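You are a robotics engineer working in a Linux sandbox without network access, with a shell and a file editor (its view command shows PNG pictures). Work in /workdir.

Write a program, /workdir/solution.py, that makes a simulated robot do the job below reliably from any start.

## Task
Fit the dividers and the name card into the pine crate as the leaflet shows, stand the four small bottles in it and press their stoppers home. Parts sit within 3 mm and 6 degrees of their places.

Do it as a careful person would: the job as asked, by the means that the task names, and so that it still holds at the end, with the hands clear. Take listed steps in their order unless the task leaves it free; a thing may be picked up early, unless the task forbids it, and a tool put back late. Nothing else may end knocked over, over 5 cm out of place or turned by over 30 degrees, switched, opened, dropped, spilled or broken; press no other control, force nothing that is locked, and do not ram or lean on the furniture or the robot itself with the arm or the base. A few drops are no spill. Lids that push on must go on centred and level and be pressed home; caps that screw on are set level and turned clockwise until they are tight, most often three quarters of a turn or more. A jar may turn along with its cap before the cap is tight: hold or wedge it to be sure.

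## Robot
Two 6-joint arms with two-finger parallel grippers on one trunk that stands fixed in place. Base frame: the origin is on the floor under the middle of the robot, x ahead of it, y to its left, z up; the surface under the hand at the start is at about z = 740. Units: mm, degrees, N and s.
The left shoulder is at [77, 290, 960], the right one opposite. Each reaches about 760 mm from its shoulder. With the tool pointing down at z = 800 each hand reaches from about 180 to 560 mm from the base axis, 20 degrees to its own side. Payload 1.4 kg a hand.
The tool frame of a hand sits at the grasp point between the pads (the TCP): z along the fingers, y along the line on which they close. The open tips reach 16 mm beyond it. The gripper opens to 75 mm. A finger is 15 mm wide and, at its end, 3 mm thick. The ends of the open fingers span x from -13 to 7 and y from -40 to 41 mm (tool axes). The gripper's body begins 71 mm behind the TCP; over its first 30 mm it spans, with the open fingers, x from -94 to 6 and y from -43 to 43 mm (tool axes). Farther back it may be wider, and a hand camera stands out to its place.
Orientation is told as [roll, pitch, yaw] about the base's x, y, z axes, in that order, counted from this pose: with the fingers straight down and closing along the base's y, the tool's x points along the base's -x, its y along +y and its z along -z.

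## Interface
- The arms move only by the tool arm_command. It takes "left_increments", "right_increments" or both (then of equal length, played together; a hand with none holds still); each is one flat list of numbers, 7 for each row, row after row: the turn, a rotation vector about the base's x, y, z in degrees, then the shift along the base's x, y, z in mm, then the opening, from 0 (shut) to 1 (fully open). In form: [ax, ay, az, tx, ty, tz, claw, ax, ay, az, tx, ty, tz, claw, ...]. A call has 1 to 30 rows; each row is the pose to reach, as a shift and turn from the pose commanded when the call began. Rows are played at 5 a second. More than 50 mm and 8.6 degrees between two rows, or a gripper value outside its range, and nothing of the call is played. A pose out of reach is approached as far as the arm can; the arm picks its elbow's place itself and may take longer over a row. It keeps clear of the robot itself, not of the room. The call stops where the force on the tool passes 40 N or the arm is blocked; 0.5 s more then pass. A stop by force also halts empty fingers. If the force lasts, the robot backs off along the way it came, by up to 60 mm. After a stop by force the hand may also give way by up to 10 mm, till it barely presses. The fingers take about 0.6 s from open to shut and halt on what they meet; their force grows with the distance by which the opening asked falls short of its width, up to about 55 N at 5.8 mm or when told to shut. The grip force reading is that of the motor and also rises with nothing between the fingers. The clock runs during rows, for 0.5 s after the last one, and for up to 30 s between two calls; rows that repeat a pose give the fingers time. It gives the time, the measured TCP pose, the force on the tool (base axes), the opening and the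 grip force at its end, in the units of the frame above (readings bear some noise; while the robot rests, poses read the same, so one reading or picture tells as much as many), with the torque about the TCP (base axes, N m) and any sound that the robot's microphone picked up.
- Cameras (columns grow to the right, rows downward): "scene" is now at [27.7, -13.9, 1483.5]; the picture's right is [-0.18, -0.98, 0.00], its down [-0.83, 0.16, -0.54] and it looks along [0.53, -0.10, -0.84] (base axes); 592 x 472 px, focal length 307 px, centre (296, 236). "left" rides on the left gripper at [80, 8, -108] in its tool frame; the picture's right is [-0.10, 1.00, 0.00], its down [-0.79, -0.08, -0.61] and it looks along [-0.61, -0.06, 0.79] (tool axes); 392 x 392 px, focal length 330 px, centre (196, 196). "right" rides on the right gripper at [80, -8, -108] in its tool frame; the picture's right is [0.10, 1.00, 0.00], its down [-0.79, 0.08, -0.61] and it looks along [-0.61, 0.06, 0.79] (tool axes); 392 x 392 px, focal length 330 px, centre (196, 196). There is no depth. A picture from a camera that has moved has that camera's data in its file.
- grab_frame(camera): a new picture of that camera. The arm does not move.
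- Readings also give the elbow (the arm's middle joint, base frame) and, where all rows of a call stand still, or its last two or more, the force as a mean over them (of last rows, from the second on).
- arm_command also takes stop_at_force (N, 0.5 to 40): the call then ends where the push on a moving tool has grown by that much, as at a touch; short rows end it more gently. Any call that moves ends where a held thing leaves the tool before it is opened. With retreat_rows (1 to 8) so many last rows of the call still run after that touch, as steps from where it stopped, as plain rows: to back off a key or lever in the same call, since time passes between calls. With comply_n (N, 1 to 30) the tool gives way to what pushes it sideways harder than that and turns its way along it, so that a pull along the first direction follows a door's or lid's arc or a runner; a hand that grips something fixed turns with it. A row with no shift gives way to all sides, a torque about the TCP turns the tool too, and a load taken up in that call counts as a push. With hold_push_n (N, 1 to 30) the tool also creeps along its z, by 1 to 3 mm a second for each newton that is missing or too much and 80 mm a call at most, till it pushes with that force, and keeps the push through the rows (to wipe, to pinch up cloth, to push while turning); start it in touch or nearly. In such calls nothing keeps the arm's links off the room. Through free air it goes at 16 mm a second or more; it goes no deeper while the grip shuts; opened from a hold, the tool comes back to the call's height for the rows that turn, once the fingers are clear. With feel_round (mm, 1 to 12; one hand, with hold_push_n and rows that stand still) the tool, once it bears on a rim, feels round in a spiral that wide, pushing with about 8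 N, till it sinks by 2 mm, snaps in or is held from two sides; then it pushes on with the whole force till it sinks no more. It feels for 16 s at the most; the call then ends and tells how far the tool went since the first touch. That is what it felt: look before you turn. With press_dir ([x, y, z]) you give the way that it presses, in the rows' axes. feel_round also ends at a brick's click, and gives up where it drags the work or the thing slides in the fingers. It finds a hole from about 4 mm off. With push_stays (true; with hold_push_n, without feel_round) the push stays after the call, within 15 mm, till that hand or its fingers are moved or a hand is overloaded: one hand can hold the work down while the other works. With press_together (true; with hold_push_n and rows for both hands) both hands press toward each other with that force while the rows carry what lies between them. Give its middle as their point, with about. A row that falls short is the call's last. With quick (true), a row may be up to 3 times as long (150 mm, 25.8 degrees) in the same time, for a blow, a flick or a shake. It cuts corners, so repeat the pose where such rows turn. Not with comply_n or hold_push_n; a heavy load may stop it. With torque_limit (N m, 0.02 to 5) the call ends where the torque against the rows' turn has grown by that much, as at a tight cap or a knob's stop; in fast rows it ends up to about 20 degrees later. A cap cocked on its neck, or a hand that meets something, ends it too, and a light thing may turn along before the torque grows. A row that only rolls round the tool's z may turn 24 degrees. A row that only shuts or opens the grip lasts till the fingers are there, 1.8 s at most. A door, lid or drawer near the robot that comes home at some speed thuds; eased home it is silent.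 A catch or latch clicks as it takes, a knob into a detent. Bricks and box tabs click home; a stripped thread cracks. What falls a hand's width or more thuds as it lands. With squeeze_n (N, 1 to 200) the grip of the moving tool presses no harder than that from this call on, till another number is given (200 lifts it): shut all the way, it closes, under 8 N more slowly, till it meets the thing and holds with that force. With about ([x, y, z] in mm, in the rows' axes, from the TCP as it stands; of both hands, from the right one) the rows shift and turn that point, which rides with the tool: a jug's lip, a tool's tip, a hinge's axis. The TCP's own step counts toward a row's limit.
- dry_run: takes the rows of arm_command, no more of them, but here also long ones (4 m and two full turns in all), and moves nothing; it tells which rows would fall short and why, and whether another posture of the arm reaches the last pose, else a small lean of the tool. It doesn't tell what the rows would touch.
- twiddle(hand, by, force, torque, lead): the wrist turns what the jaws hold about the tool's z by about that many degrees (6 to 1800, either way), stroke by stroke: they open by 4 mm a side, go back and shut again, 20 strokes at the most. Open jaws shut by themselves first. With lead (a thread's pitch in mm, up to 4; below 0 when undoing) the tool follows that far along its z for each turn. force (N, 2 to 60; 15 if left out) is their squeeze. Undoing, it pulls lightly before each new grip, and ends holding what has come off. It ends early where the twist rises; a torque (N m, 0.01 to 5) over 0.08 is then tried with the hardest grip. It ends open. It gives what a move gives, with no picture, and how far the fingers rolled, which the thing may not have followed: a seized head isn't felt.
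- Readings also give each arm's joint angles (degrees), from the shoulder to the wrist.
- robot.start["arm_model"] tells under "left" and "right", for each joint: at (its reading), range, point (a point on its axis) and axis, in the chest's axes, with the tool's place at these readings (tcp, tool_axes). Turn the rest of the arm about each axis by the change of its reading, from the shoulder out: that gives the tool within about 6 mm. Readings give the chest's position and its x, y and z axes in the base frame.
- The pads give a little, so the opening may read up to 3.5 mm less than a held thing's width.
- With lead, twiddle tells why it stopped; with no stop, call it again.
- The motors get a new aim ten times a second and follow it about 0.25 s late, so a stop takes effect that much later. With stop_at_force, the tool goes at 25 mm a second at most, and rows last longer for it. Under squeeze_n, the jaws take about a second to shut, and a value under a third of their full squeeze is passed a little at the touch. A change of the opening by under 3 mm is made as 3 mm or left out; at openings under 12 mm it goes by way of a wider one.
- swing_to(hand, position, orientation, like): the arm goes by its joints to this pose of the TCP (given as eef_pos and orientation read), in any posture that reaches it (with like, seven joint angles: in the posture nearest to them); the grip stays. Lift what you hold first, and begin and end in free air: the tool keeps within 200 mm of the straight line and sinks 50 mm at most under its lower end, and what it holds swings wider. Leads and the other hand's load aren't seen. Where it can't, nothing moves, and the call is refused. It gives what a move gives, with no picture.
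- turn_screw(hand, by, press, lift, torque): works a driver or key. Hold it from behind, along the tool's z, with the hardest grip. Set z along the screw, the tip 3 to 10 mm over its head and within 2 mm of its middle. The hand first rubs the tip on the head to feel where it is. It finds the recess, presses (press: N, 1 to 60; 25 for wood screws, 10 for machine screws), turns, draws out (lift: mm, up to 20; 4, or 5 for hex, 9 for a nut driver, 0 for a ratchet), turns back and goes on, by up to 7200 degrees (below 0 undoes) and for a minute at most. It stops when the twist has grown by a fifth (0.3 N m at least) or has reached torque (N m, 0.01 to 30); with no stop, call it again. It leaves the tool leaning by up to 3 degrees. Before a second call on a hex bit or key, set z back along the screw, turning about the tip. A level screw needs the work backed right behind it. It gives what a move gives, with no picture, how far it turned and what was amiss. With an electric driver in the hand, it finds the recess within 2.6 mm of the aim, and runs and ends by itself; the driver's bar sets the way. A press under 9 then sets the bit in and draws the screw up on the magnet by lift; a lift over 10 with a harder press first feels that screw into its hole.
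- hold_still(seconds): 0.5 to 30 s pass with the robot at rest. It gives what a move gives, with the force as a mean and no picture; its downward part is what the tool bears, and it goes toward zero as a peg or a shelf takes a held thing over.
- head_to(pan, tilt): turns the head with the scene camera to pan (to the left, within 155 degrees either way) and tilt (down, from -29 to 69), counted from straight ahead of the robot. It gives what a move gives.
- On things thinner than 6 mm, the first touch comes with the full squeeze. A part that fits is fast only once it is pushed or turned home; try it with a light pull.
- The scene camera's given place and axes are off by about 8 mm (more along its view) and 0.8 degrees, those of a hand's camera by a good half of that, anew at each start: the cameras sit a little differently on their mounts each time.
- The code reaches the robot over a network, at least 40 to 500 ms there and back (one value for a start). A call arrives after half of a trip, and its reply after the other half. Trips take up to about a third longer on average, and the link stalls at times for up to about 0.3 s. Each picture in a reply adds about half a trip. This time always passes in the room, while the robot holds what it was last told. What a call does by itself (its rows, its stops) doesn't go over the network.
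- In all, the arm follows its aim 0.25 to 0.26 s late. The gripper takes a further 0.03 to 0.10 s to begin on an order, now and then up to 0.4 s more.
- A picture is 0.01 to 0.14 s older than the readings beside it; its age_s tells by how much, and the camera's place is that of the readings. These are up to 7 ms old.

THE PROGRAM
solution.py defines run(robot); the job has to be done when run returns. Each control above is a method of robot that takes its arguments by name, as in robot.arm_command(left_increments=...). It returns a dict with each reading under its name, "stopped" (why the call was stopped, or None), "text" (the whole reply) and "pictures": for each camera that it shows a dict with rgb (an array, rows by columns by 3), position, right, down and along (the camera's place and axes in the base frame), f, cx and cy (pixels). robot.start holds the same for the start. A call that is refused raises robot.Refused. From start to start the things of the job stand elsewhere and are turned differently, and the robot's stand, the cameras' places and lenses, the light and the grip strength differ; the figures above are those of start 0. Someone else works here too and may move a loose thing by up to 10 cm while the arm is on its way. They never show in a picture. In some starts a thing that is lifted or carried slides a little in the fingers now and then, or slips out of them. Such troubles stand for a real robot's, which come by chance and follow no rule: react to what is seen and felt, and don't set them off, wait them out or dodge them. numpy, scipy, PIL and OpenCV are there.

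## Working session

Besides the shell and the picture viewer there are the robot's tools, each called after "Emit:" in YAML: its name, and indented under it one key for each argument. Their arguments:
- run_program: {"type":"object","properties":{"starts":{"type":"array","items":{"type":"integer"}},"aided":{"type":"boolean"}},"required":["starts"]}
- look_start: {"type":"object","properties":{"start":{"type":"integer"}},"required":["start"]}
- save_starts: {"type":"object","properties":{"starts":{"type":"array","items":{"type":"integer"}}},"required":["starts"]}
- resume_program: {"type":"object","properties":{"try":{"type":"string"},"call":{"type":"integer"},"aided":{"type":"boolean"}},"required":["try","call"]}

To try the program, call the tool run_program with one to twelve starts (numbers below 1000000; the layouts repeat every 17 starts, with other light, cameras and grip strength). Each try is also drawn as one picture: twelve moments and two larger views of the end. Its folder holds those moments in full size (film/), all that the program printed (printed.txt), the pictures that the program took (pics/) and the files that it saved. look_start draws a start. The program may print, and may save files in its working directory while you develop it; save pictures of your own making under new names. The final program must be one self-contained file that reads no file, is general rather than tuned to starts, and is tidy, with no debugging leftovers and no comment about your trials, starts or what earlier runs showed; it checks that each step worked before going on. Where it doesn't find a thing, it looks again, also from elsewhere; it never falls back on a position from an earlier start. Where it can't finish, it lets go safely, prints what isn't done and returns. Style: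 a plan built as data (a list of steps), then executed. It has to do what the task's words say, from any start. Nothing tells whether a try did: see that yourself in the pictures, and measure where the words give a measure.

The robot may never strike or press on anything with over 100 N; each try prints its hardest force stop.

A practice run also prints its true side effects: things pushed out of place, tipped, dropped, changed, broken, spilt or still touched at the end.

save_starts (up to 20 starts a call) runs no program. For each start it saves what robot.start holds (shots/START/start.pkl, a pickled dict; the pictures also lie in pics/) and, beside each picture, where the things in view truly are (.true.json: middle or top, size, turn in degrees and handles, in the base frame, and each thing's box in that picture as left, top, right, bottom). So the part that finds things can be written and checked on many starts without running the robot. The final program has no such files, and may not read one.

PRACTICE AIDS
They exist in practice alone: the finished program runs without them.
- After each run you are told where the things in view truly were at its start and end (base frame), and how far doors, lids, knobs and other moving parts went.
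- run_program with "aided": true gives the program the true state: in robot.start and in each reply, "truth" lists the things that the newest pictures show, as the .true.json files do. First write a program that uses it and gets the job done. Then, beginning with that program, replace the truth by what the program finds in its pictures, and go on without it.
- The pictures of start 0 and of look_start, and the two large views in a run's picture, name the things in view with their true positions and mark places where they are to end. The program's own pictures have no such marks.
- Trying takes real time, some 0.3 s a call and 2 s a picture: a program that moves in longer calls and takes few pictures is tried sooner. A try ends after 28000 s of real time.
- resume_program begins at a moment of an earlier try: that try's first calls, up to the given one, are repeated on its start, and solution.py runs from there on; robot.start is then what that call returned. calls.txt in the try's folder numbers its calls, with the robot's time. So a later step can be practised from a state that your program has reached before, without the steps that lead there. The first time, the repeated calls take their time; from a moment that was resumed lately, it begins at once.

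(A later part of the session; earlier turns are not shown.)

View /workdir/v/a.png

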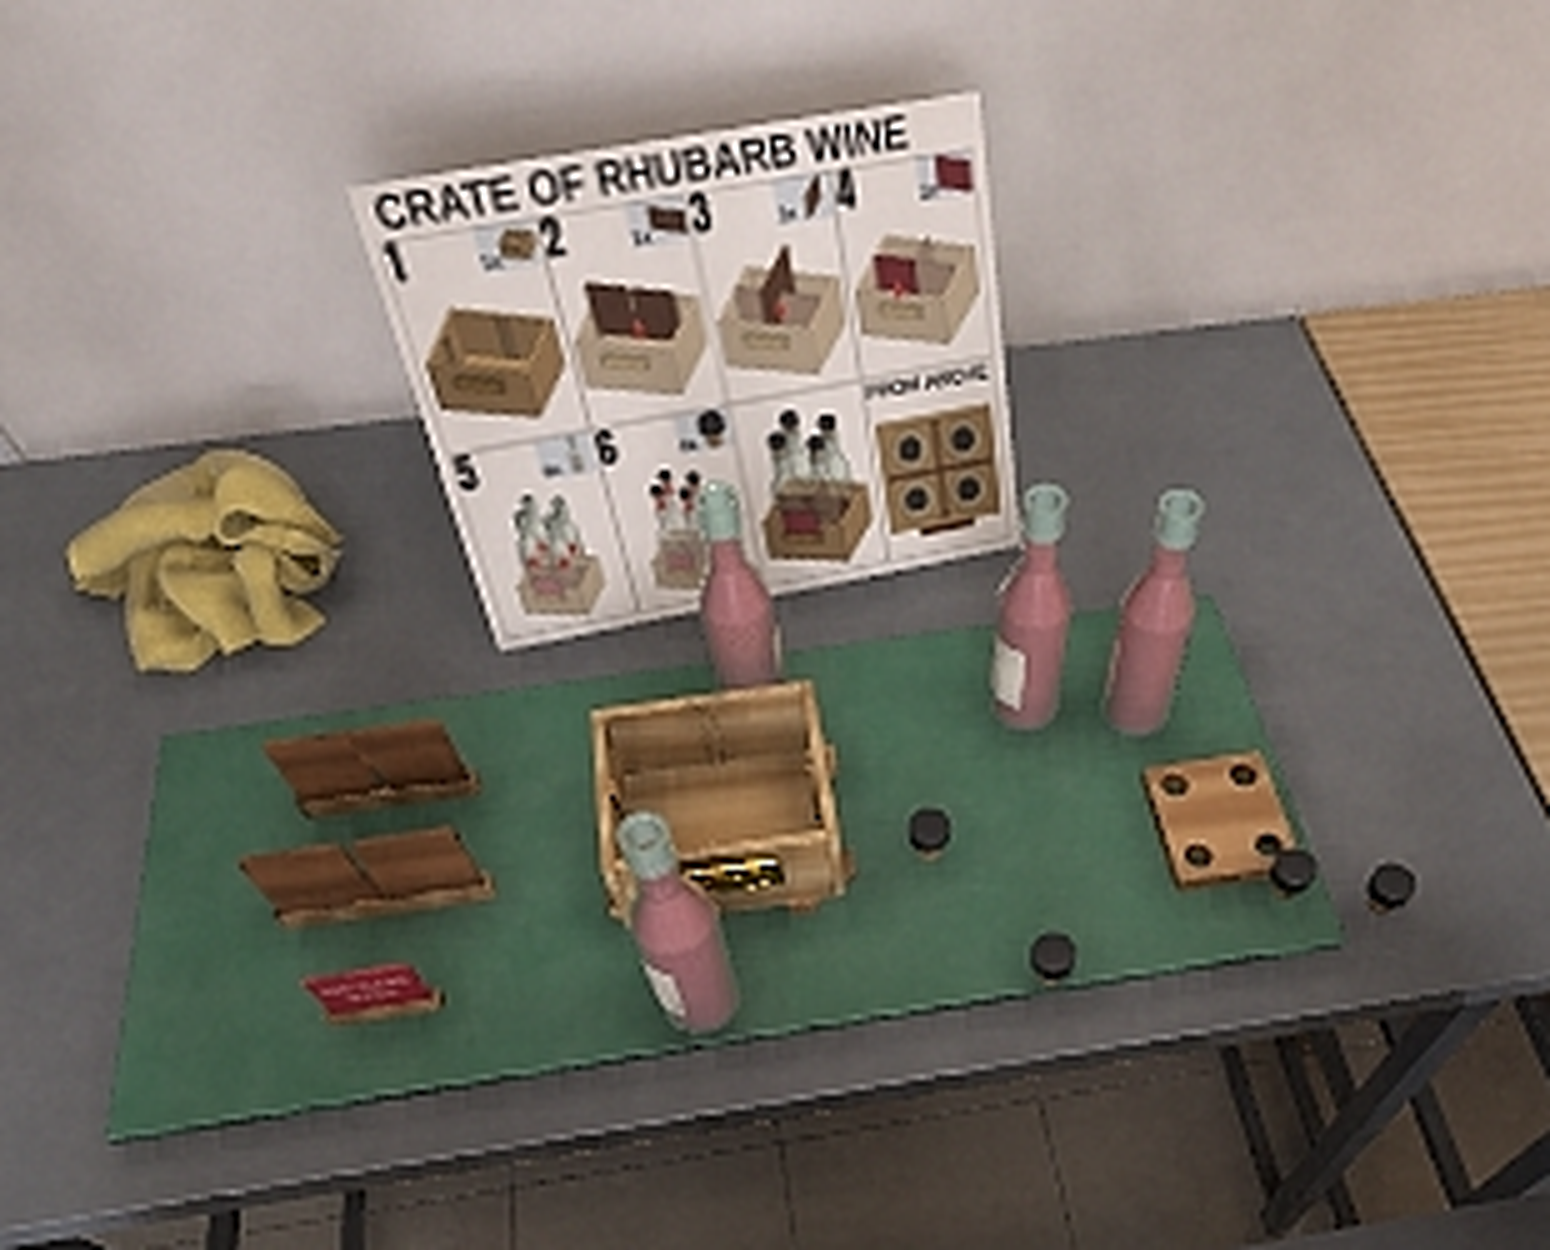

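View /workdir/v/all0.png

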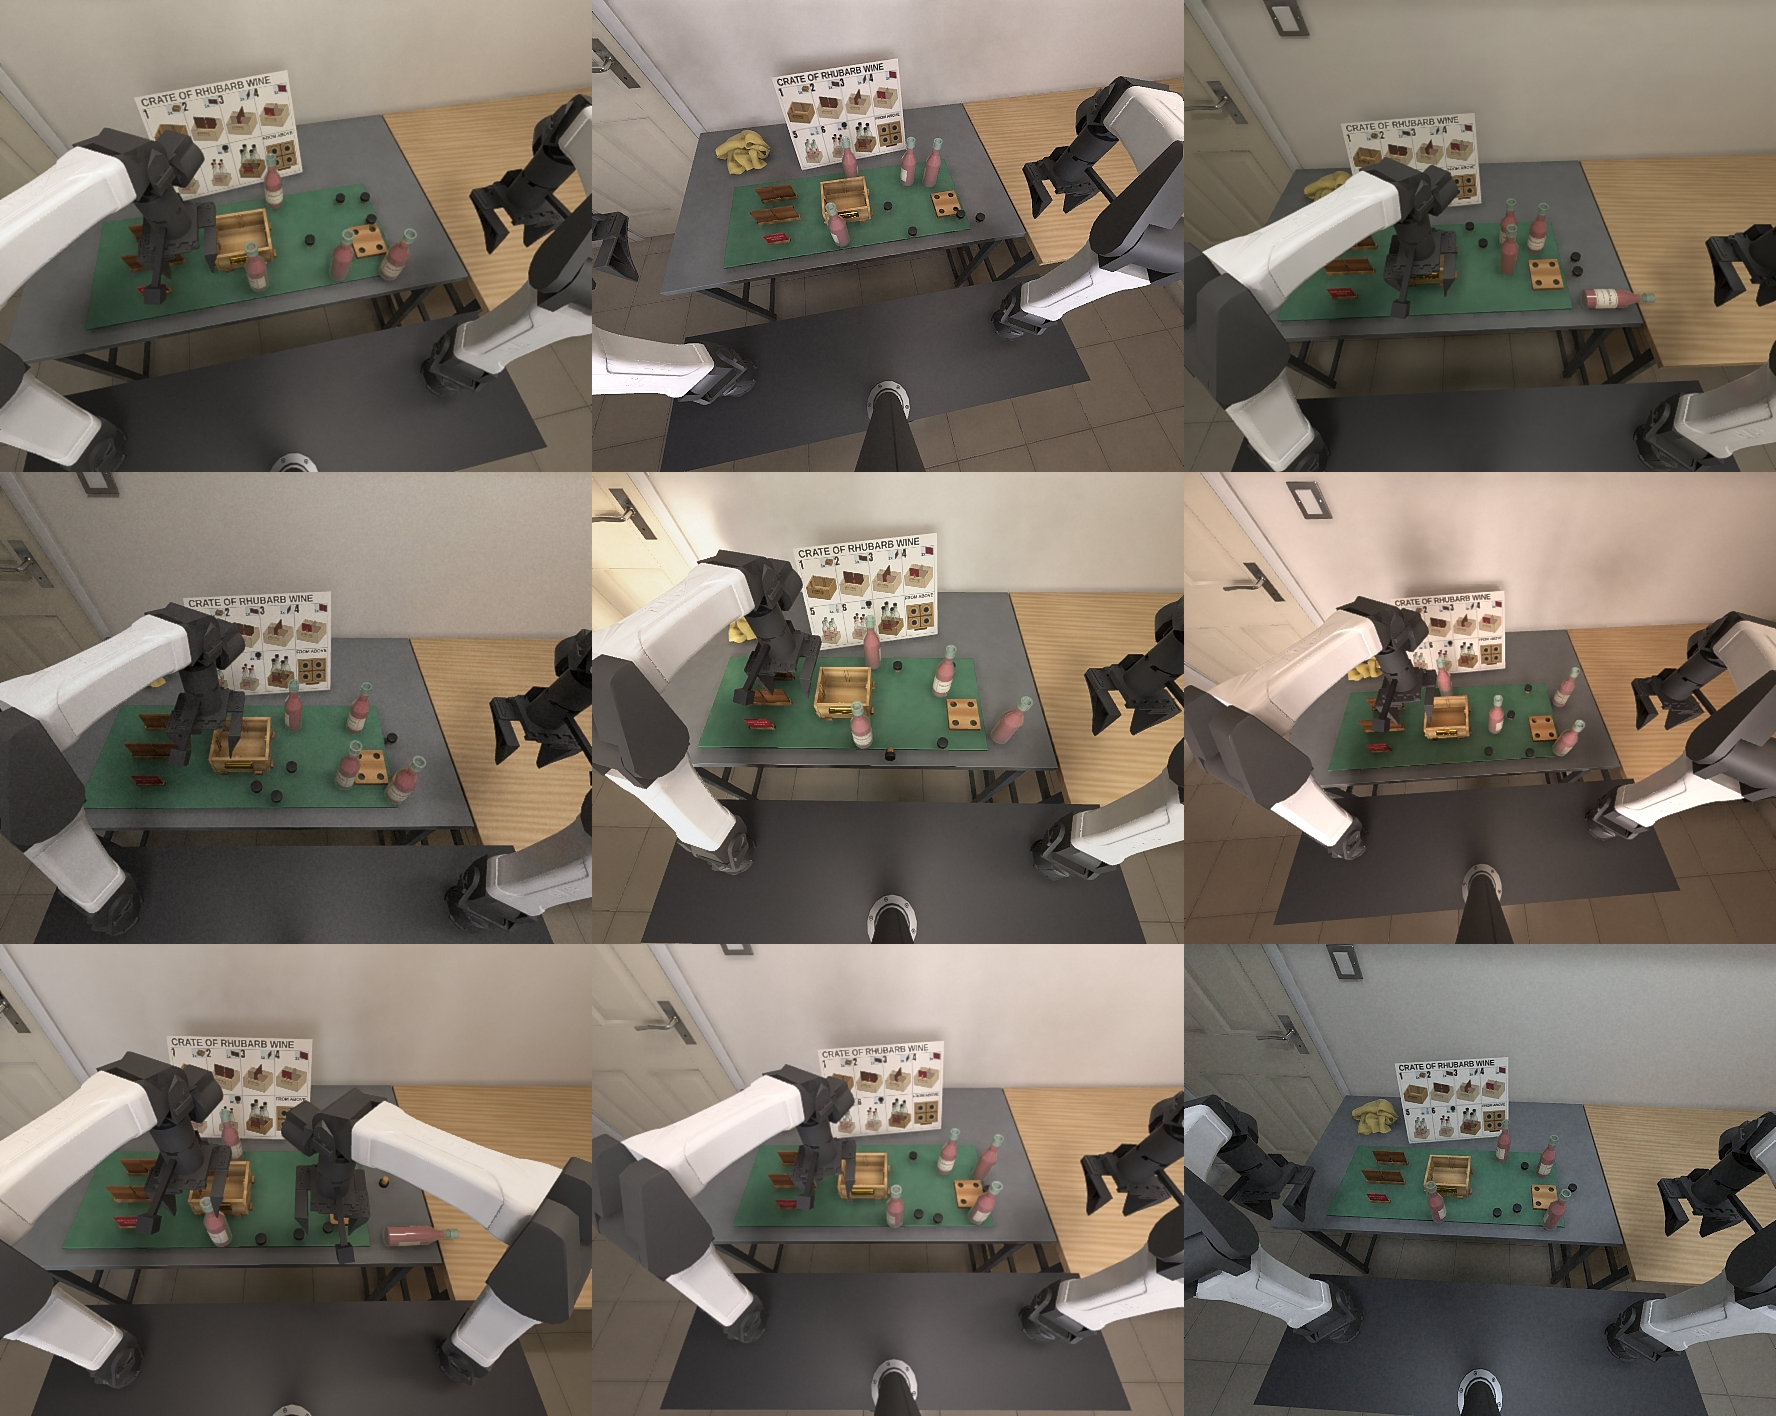

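View /workdir/v/all1.png

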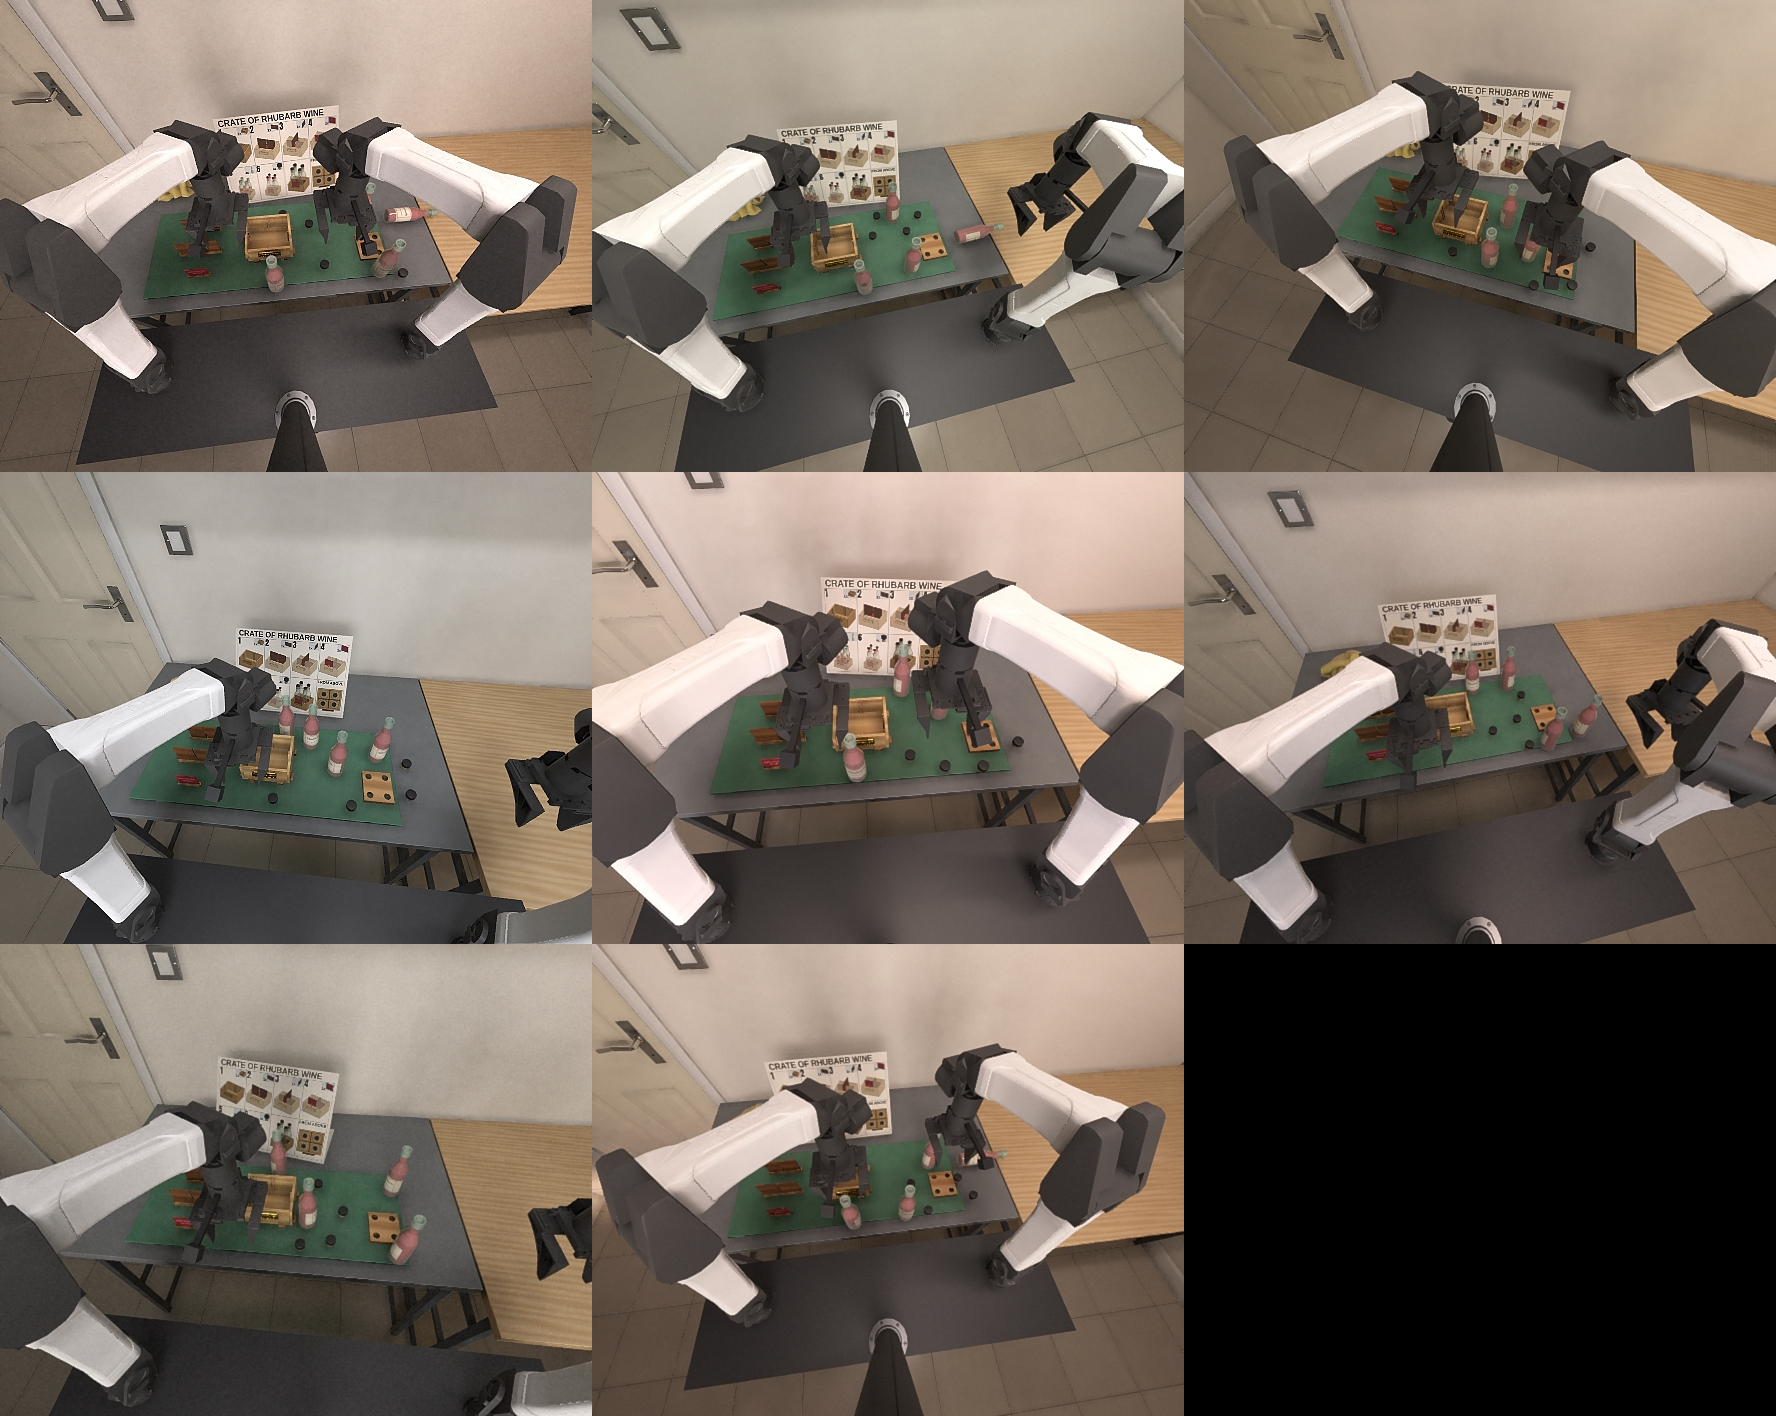

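```bash
cd /workdir; python3 -c "
from PIL import Image
ims=[Image.open(f'shots/{s}/pics/000_left.png') for s in range(17)]
W=Image.new('RGB',(392*5,392*3))
for i,im in enumerate(ims[:15]): W.paste(im,((i%5)*392,(i//5)*392))
W.save(f'v/l.png')
"; cat shots/1/pics/000_left.true.json; echo;  cat shots/8/pics/000_left.true.json
```

```text
{"time_s": 0.0, "things": [{"name": "long divider", "centre": [515.0, 270.0, 786.0], "size": [132.0, 5.0, 74.0], "yaw": -90.0, "tilt": 0, "foot_top_z": [749.0, 823.0], "box": [116, 220, 137, 253]}, {"name": "short divider", "centre": [605.0, 270.0, 786.0], "size": [114.0, 5.0, 74.0], "yaw": -90.0, "tilt": 0, "foot_top_z": [749.0, 823.0], "box": [115, 258, 143, 290]}, {"name": "name card", "centre": [435.0, 270.0, 775.0], "size": [64.0, 3.0, 52.0], "yaw": -90.0, "tilt": 0, "foot_top_z": [749.0, 801.0], "box": [49, 181, 92, 203]}, {"name": "small rhubarb wine bottle", "centre": [609.0, -189.0, 844.0], "size": [51.0, 51.0, 190.0], "yaw": 137.0, "tilt": 0, "foot_top_z": [749.0, 939.0]}, {"name": "small rhubarb wine bottle", "centre": [407.0, 69.0, 844.0], "size": [51.0, 51.0, 190.0], "yaw": 144.0, "tilt": 0, "foot_top_z": [749.0, 939.0]}, {"name": "small rhubarb wine bottle", "centre": [590.0, -269.0, 844.0], "size": [51.0, 51.0, 190.0], "yaw": 85.0, "tilt": 0, "foot_top_z": [749.0, 939.0]}, {"name": "small rhubarb wine bottle", "centre": [646.0, 8.0, 844.0], "size": [51.0, 51.0, 190.0], "yaw": 74.0, "tilt": 0, "foot_top_z": [749.0, 939.0]}, {"name": "cork stopper", "centre": [403.0, -395.0, 755.0], "size": [29.0, 29.0, 31.0], "yaw": 65.0, "tilt": 0, "foot_top_z": [740.0, 771.0]}, {"name": "cork stopper", "centre": [421.0, -330.0, 764.0], "size": [29.0, 29.0, 31.0], "yaw": -16.0, "tilt": 0, "foot_top_z": [749.0, 780.0]}, {"name": "cork stopper",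 "centre": [386.0, -158.0, 764.0], "size": [29.0, 29.0, 31.0], "yaw": 135.0, "tilt": 0, "foot_top_z": [749.0, 780.0]}, {"name": "cork stopper", "centre": [496.0, -97.0, 764.0], "size": [29.0, 29.0, 31.0], "yaw": -138.0, "tilt": 0, "foot_top_z": [749.0, 780.0]}]}
{"time_s": 0.0, "things": [{"name": "long divider", "centre": [515.0, 370.0, 786.0], "size": [132.0, 5.0, 74.0], "yaw": -90.0, "tilt": 0, "foot_top_z": [749.0, 823.0], "box": [121, 254, 202, 296]}, {"name": "short divider", "centre": [605.0, 370.0, 786.0], "size": [114.0, 5.0, 74.0], "yaw": -90.0, "tilt": 0, "foot_top_z": [749.0, 823.0], "box": [123, 296, 202, 336]}, {"name": "name card", "centre": [435.0, 370.0, 775.0], "size": [64.0, 3.0, 52.0], "yaw": -90.0, "tilt": 0, "foot_top_z": [749.0, 801.0], "box": [122, 209, 170, 236]}, {"name": "small rhubarb wine bottle", "centre": [654.0, -51.0, 844.0], "size": [51.0, 51.0, 190.0], "yaw": 171.0, "tilt": 0, "foot_top_z": [749.0, 939.0]}, {"name": "small rhubarb wine bottle", "centre": [589.0, -202.0, 844.0], "size": [51.0, 51.0, 190.0], "yaw": -30.0, "tilt": 0, "foot_top_z": [749.0, 939.0]}, {"name": "small rhubarb wine bottle", "centre": [390.0, 157.0, 844.0], "size": [51.0, 51.0, 190.0], "yaw": 42.0, "tilt": 0, "foot_top_z": [749.0, 939.0]}, {"name": "small rhubarb wine bottle", "centre": [384.0, -208.0, 844.0], "size": [51.0, 51.0, 190.0], "yaw": 101.0, "tilt": 0, "foot_top_z": [749.0, 939.0]}, {"name": "cork stopper", "centre": [423.0, -100.0, 764.0], "size": [29.0, 29.0, 31.0], "yaw": -61.0, "tilt": 0, "foot_top_z": [749.0, 780.0]}, {"name": "cork stopper", "centre": [403.0, -34.0, 764.0], "size": [29.0, 29.0, 31.0], "yaw": -11.0, "tilt": 0, "foot_top_z": [749.0, 780.0]}, {"name": "cork stopper", "centre": [604.0, -135.0, 764.0], "size": [29.0, 29.0, 31.0], "yaw":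 112.0, "tilt": 0, "foot_top_z": [749.0, 780.0]}, {"name": "cork stopper", "centre": [522.0, -302.0, 755.0], "size": [29.0, 29.0, 31.0], "yaw": -3.0, "tilt": 0, "foot_top_z": [740.0, 771.0]}]}
```

View /workdir/v/l.png

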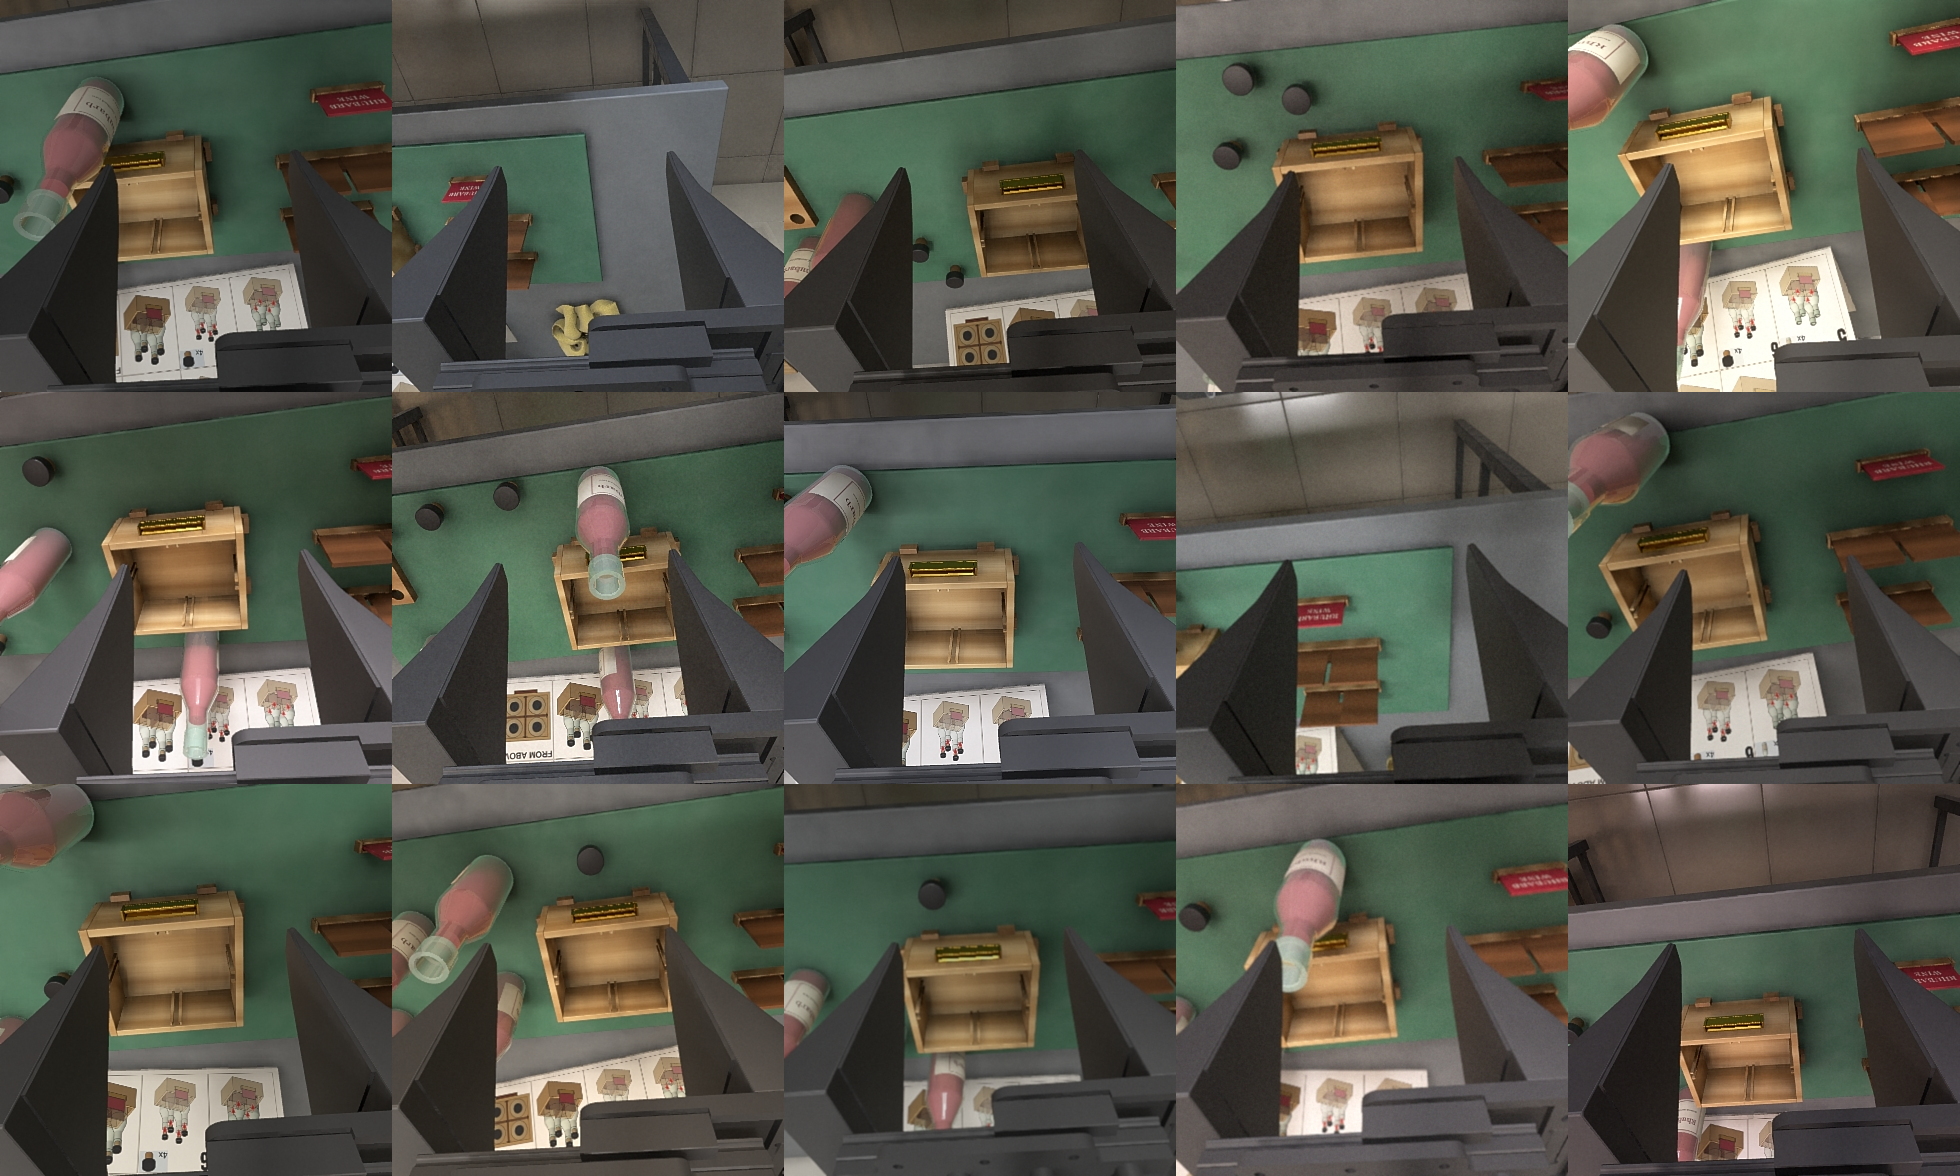

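```bash
cd /workdir; cat > k0.py <<'E'
import pickle,numpy as np
from scipy.spatial.transform import Rotation as Ro
np.set_printoptions(precision=3,suppress=True,linewidth=160)
for s in (0,1,5,9):
  st=pickle.load(open(f'shots/{s}/start.pkl','rb'))
  for h in ('left','right'):
    m=st['arm_model'][h]
    P=np.array(m['point']);A=np.array(m['axis']);at=np.array(m['at'])
    tcp=np.array(m['tcp']);T=np.array(m['tool_axes']).T
    q0=np.array([0,0,0,90,0,90,0.])
    P=P.copy();A=A.copy()
    for j in range(7):
        if j==2: continue
        R=Ro.from_rotvec(A[j]/np.linalg.norm(A[j])*np.radians(q0[j]-at[j])).as_matrix()
        for k in range(j+1,7):
            P[k]=P[j]+R@(P[k]-P[j]);A[k]=R@A[k]
        tcp=P[j]+R@(tcp-P[j]);T=R@T
    print(s,h); 
    if s in (0,9): print(np.c_[P,A]);
    print(tcp,T.T.ravel())
E
python3 k0.py
```

```text
0 left
[[ 60.    300.    -40.9     0.      0.     -1.   ]
 [ 80.032 299.998  -0.      0.      1.      0.   ]
 [ 80.032 299.998  -0.      0.      0.      0.   ]
 [ 80.004 299.984 263.946   0.      1.      0.   ]
 [324.935 299.987 324.016   0.      1.      0.   ]
 [398.994 299.989 363.576  -0.      0.      1.   ]
 [434.236 299.999 324.03   -1.      0.     -0.   ]]
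[565.279 299.989 280.058] [ 0. -0. -1.  0.  1.  0.  1. -0.  0.]
0 right
[[  60.    -300.     -40.9      0.       0.       1.   ]
 [  80.006 -299.959    0.      -0.       1.       0.   ]
 [  80.006 -299.959    0.       0.       0.       0.   ]
 [  80.011 -299.975  263.959   -0.       1.      -0.   ]
 [ 324.968 -299.953  323.965   -0.       1.      -0.   ]
 [ 398.957 -299.964  363.459    0.       0.      -1.   ]
 [ 434.275 -300.034  323.988    1.       0.      -0.   ]]
[ 565.201 -299.994  280.037] [-0. -0. -1. -0.  1. -0.  1.  0. -0.]
1 left
[565.277 299.936 279.969] [ 0.  0. -1.  0.  1.  0.  1. -0.  0.]
1 right
[ 565.371 -300.036  280.047] [-0.  0. -1.  0.  1.  0.  1. -0. -0.]
5 left
[565.306 300.027 279.942] [-0.  0. -1.  0.  1.  0.  1. -0. -0.]
5 right
[ 565.346 -299.939  280.092] [-0. -0. -1. -0.  1. -0.  1.  0. -0.]
9 left
[[ 60.    300.    -40.9     0.      0.     -1.   ]
 [ 80.032 300.001   0.     -0.      1.      0.   ]
 [ 80.032 300.001   0.      0.      0.      0.   ]
 [ 80.004 299.997 263.946  -0.      1.      0.   ]
 [325.055 299.956 323.951  -0.      1.      0.   ]
 [399.011 299.996 363.402   0.      0.      1.   ]
 [434.358 299.984 323.929  -1.     -0.     -0.   ]]
[565.344 300.077 279.976] [ 0. -0. -1. -0.  1. -0.  1.  0.  0.]
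9 right
[[  60.    -300.     -40.9      0.       0.       1.   ]
 [  79.953 -299.963    0.       0.       1.       0.   ]
 [  79.953 -299.963    0.       0.       0.       0.   ]
 [  79.96  -299.965  263.957    0.       1.      -0.   ]
 [ 325.013 -299.974  324.092    0.       1.      -0.   ]
 [ 399.016 -299.986  363.534    0.      -0.      -1.   ]
 [ 434.313 -300.012  324.077    1.      -0.       0.   ]]
[ 565.374 -300.054  280.059] [-0.  0. -1.  0.  1. -0.  1. -0.  0.]
```

```bash
cd /workdir; mkdir -p dev; cat > dev/kin.py <<'E'
import numpy as np, pickle, time
from scipy.spatial.transform import Rotation as Ro
R0=np.diag([-1.,1,-1])
def rot(v): return Ro.from_rotvec(np.radians(np.asarray(v,float))).as_matrix()
def rv(R): return np.degrees(Ro.from_matrix(R).as_rotvec())
def Rx(a): return rot([a,0,0])
def Ry(a): return rot([0,a,0])
def Rz(a): return rot([0,0,a])
def rpy(o): return Rz(o[2])@Ry(o[1])@Rx(o[0])@R0
def torpy(R): return Ro.from_matrix(R@R0).as_euler('xyz',degrees=True)
BASE={'left':np.array([60.,300,960]),'right':np.array([60.,-300,960])}
TOOL=np.array([[0,0,1.],[0,1,0],[-1,0,0]])
def ang(h,q):
    s=1 if h=='right' else -1
    return np.array([s*q[0],q[1],q[3]-90,q[4],-s*(q[5]-90),s*q[6]])
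def fk(h,a):
    R=Rz(a[0]);p=BASE[h]+R@[20,0,0]
    R=R@Ry(a[1]);p=p+R@[0,0,264]
    R=R@Ry(a[2]);p=p+R@[245,0,60]
    R=R@Ry(a[3]);p=p+R@[74,0,0]
    R=R@Rz(a[4])@Rx(a[5]);p=p+R@[166.3,0,-44]
    return R@TOOL,p
LIM=np.array([[-148,148],[-88,118],[-74,85],[-88,88],[-88,88],[-118,118.]])
def ik(h,R,p):
    F=R@TOOL.T
    w=p-F@[166.3,0,-44]-BASE[h]
    a1=np.degrees(np.arctan2(w[1],w[0]))
    L=Rz(-a1)@F
    a5=np.degrees(np.arcsin(np.clip(L[1,0],-1,1)))
    pit=np.degrees(np.arctan2(-L[2,0],L[0,0]))
    M=(Ry(pit)@Rz(a5)).T@L
    a6=np.degrees(np.arctan2(M[2,1],M[1,1]))
    u=Rz(-a1)@w-[20,0,0]-Ry(pit)@[74,0,0]
    d=np.hypot(u[0],u[2]);l2=np.hypot(245,60)
    c=(d*d-264**2-l2*l2)/(2*264*l2)
    if abs(c)>1: return None
    e=np.arccos(c)
    a2=np.degrees(np.arctan2(u[0],u[2])-np.arctan2(l2*np.sin(e),264+l2*np.cos(e)))
    a3=np.degrees(e)-90+np.degrees(np.arctan2(60,245))
    a=np.array([a1,a2,a3,pit-a2-a3,a5,a6])
    return a
def ok(a): return a is not None and np.all(a>=LIM[:,0]) and np.all(a<=LIM[:,1])
class Dev:
    def __init__(s,robot):
        s.r=robot;s.last=robot.start;s.log=[('start',None,robot.start)]
        s.cmd={h:s.pose(h) for h in BASE};s.claw={h:min(1,robot.start[h+'_gripper_width']/75) for h in BASE}
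    def pose(s,h): return rpy(s.last[h+'_orientation']),np.array(s.last[h+'_eef_pos'])
    def call(s,name,**k):
        t=time.time()
        o=getattr(s.r,name)(**k)
        if 'left_eef_pos' in o: s.last=o
        s.log.append((name,dict(k,cmd=dict(s.cmd)),o))
        s.dt=time.time()-t
        return o
    def go(s,h,R=None,p=None,claw=None,step=35,turn=7,hold=0,**k):
        Rc,pc=s.cmd[h]
        R=Rc if R is None else R;p=pc if p is None else np.array(p,float)
        if claw is not None: s.claw[h]=claw
        if not ok(ik(h,R,p)): print('UNREACH',h,p,ik(h,R,p))
        v=rv(R@Rc.T);d=p-pc
        n=int(max(1,np.ceil(np.linalg.norm(d)/step),np.ceil(np.linalg.norm(v)/turn)))
        if n+hold>30:
            s.go(h,rot(v/2)@Rc,pc+d/2,None,step,turn,0,**k);return s.go(h,R,p,None,step,turn,hold,**k)
        rows=[list(v*min(1,(i+1)/n))+list(d*min(1,(i+1)/n))+[s.claw[h]] for i in range(n+hold)]
        s.cmd[h]=(R,p)
        o=s.call('arm_command',**{h+'_increments':[float(x) for r in rows for x in r]},**k)
        Rm,pm=s.pose(h)
        print(len(s.log)-1,h,'t',o['time_s'],'dt %.1f'%s.dt,'p',p.round(1),'err',(pm-p).round(1),rv(Rm@R.T).round(1),'F',o[h+'_wrist_force'],'w',o[h+'_gripper_width'],o['stopped'],list(o.get('pictures',{})))
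        return o
    def save(s): pickle.dump(s.log,open('log.pkl','wb'))
def aim(yaw,tilt,roll=0): return Rz(yaw)@Ry(-tilt)@R0@Rz(roll)
E
cat > solution.py <<'E'
import sys,os
sys.path.insert(0,'/workdir/dev')
from kin import *
def run(robot):
    print(os.getcwd(),[a for a in dir(robot) if not a.startswith('_')])
    d=Dev(robot)
    try:
        o=d.go('left',aim(0,0),[300,137,1000]); print(o['text']); print(o.keys())
        d.go('left',aim(0,0),[400,90,950])
        d.go('left',aim(0,-15),[440,90,900])
        d.go('left',aim(0,-15),[480,90,870])
        d.go('left',aim(0,0),[400,90,870])
        d.go('left',aim(0,20),[400,110,860])
        d.go('left',aim(0,20),[400,110,960])
        d.go('left',aim(0,40),[560,170,960])
        d.go('left',aim(0,40),[620,90,900])
        d.go('left',aim(0,50),[640,70,1000])
        d.go('left',aim(0,0),[400,320,960])
        d.go('left',aim(0,10),[380,320,860])
        d.go('left',aim(0,10),[460,320,870])
        d.go('left',aim(0,10),[540,320,870])
        o=d.call('grab_frame',camera='scene'); print(d.dt,o.keys(),o['text'])
        o=d.call('grab_frame',camera='left'); print(d.dt,o.keys(),o['text'])
        o=d.call('hold_still',seconds=1); print(d.dt,o.keys(),o['text'])
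        o=d.call('head_to',pan=0,tilt=55); print(d.dt,o.keys(),o['text'])
    finally: d.save()
E
cd dev; python3 -c "
from kin import *
for s in range(5):
  st=pickle.load(open(f'../shots/{s}/start.pkl','rb'))
  for h in BASE:
    a=ang(h,st[h+'_joint angles']);R,p=fk(h,a)
    print((p-st[h+'_eef_pos']).round(1),(torpy(R)-st[h+'_orientation']).round(1),(ik(h,R,p)-a).round(3))
"
```

```text
[ 0.1 -0.2  0.3] [ 0.1 -0.1 -0.1] [-0. -0.  0.  0. -0. -0.]
[-0.2  0.1 -0.1] [ 0.  -0.1 -0. ] [ 0.  0. -0.  0.  0. -0.]
[0.  0.1 0.3] [-0.   0.1  0. ] [ 0.  0.  0. -0. -0.  0.]
[-0.  -0.1  0.2] [-0. -0. -0.] [-0. -0.  0.  0. -0. -0.]
[-0.1  0.3  0. ] [ 0.  0. -0.] [-0. -0. -0.  0.  0. -0.]
[-0.  -0.   0.1] [-0.1 -0.  -0. ] [ 0. -0.  0. -0.  0.  0.]
[-0.1  0.  -0.1] [ 0.1  0.1 -0. ] [ 0. -0. -0.  0.  0.  0.]
[-0.5 -0.3 -0.2] [ 0.   0.  -0.1] [-0. -0.  0.  0.  0. -0.]
[ 0.1 -0.5 -0.1] [ 0.  0. -0.] [ 0. -0.  0.  0.  0.  0.]
[ 0.2 -0.   0.1] [ 0.  -0.1  0.1] [-0. -0.  0. -0. -0. -0.]
```

Emit:
run_program:
  starts: [7]
  aided: true

```text
start 7: the program ran to its end; ended at 27 s after 18 calls; force stops 0; side effects: none; picture: runs/003_start7/film.png
truly, at the start (base frame, mm): long divider middle [465.0, 320.0, 786.0], turned -90.0 degrees; short divider middle [555.0, 320.0, 786.0], turned -90.0 degrees; name card middle [385.0, 320.0, 775.0], turned -90.0 degrees; small rhubarb wine bottle middle [531.0, -180.0, 844.0], turned -86.0 degrees; small rhubarb wine bottle middle [507.0, -298.0, 844.0], turned 49.0 degrees; small rhubarb wine bottle middle [342.0, -9.0, 844.0], turned 157.0 degrees; small rhubarb wine bottle middle [352.0, -258.0, 844.0], turned -30.0 degrees; cork stopper middle [575.0, -75.0, 764.0], turned 104.0 degrees; cork stopper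 middle [339.0, -137.0, 764.0], turned -103.0 degrees; cork stopper middle [436.0, -305.0, 764.0], turned 81.0 degrees; cork stopper middle [353.0, -80.0, 764.0], turned 45.0 degrees; pine bottle crate middle [480.0, 90.0, 784.0], turned -90.0 degrees; green work board middle [485.0, 90.0, 752.0], turned -90.0 degrees
truly, at the end (base frame, mm): long divider middle [465.0, 320.0, 786.0], turned -90.0 degrees; short divider middle [555.0, 320.0, 786.0], turned -90.0 degrees; name card middle [385.0, 320.0, 775.0], turned -90.0 degrees; small rhubarb wine bottle middle [531.0, -180.0, 844.0], turned -86.0 degrees; small rhubarb wine bottle middle [507.0, -298.0, 844.0], turned 49.0 degrees; small rhubarb wine bottle middle [342.0, -9.0, 844.0], turned 157.0 degrees; small rhubarb wine bottle middle [352.0, -258.0, 844.0], turned -30.0 degrees; cork stopper middle [575.0, -75.0, 764.0], turned 104.0 degrees; cork stopper middle [339.0, -137.0, 764.0], turned -103.0 degrees; cork stopper middle [436.0, -305.0, 764.0], turned 81.0 degrees; cork stopper middle [353.0, -80.0, 764.0], turned 45.0 degrees; pine bottle crate middle [480.0, 90.0, 784.0], turned -90.0 degrees; green work board middle [485.0, 90.0, 752.0], turned -90.0 degrees; muslin middle [813.0, 453.0, 764.0], its own corners [[724.0, 511.0, 741.0], [746.0, 380.0, 741.0], [873.0, 423.0, 741.0], [800.0, 545.0, 741.0]], 20% lying open; crate leaflet middle [801.0, 27.0, 873.0], turned -83.0 degrees
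 taken
1.4378812313079834 dict_keys(['stopped', 'text', 'time_s', 'left_eef_pos', 'left_orientation', 'left_wrist_force', 'left_mean force', 'left_wrist_torque', 'left_gripper_width', 'left_gripper_force', 'left_joint angles', 'left_elbow', 'right_eef_pos', 'right_orientation', 'right_wrist_force', 'right_mean force', 'right_wrist_torque', 'right_gripper_width', 'right_gripper_force', 'right_joint angles', 'right_elbow', 'chest position', 'chest axes', 'head pan, tilt', 'truth', 'pictures']) time_s: 25.1
left_eef_pos: [490.1, 322.8, 915.1]
left_orientation: [-0.8, -20.5, 0.3]
left_wrist_force: [-2.3, 0.0, -0.9]
left_mean force: [-2.51, -0.03, -0.61]
left_wrist_torque: [-0.04, -0.06, -0.01]
left_gripper_width: 75.1
left_gripper_force: 0.0
left_joint angles: [-3.5, 26.8, 0.0, 86.2, 46.6, 88.1, -3.0]
left_elbow: [199.1, 308.1, 1196.0]
right_eef_pos: [261.1, -467.1, 985.0]
right_orientation: [-0.8, -0.1, -0.1]
right_wrist_force: [-0.9, -0.6, 0.3]
right_mean force: [-0.12, 0.04, -0.02]
right_wrist_torque: [-0.03, -0.02, 0.02]
right_gripper_width: 75.1
right_gripper_force: 0.0
right_joint angles: [-33.9, 4.8, 0.0, 98.5, 76.2, 90.6, -33.9]
right_elbow: [95.0, -322.9, 1222.9]
chest position: [0.0, 0.1, 960.0]
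chest axes: [[1.0, 0.0, 0.0], [0.0, 1.0, 0.0], [0.0, 0.0, 1.0]]
head pan, tilt: [0.3, 57.9]
1.0213651657104492 dict_keys(['stopped', 'text', 'time_s', 'left_eef_pos', 'left_orientation', 'left_wrist_force', 'left_wrist_torque', 'left_gripper_width', 'left_gripper_force', 'left_joint angles', 'left_elbow', 'right_eef_pos', 'right_orientation', 'right_wrist_force', 'right_wrist_torque', 'right_gripper_width', 'right_gripper_force', 'right_joint angles', 'right_elbow', 'chest position', 'chest axes', 'head pan, tilt', 'truth', 'pictures']) time_s: 26.4
left_eef_pos: [490.1, 322.8, 915.1]
left_orientation: [-0.8, -20.5, 0.3]
left_wrist_force: [-1.5, 0.9, -0.2]
left_wrist_torque: [-0.03, -0.02, -0.02]
left_gripper_width: 75.1
left_gripper_force: 0.0
left_joint angles: [-3.5, 26.8, 0.0, 86.2, 46.6, 88.1, -3.0]
left_elbow: [199.1, 308.1, 1196.0]
right_eef_pos: [261.1, -467.1, 985.0]
right_orientation: [-0.8, -0.1, -0.1]
right_wrist_force: [-0.1, -0.5, 0.0]
right_wrist_torque: [-0.01, 0.0, 0.02]
right_gripper_width: 75.1
right_gripper_force: 0.0
right_joint angles: [-33.9, 4.8, 0.0, 98.5, 76.2, 90.6, -33.9]
right_elbow: [95.0, -322.9, 1222.9]
chest position: [0.0, 0.1, 960.0]
chest axes: [[1.0, 0.0, 0.0], [0.0, 1.0, 0.0], [0.0, 0.0, 1.0]]
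head pan, tilt: [0.1, 55.0]
```

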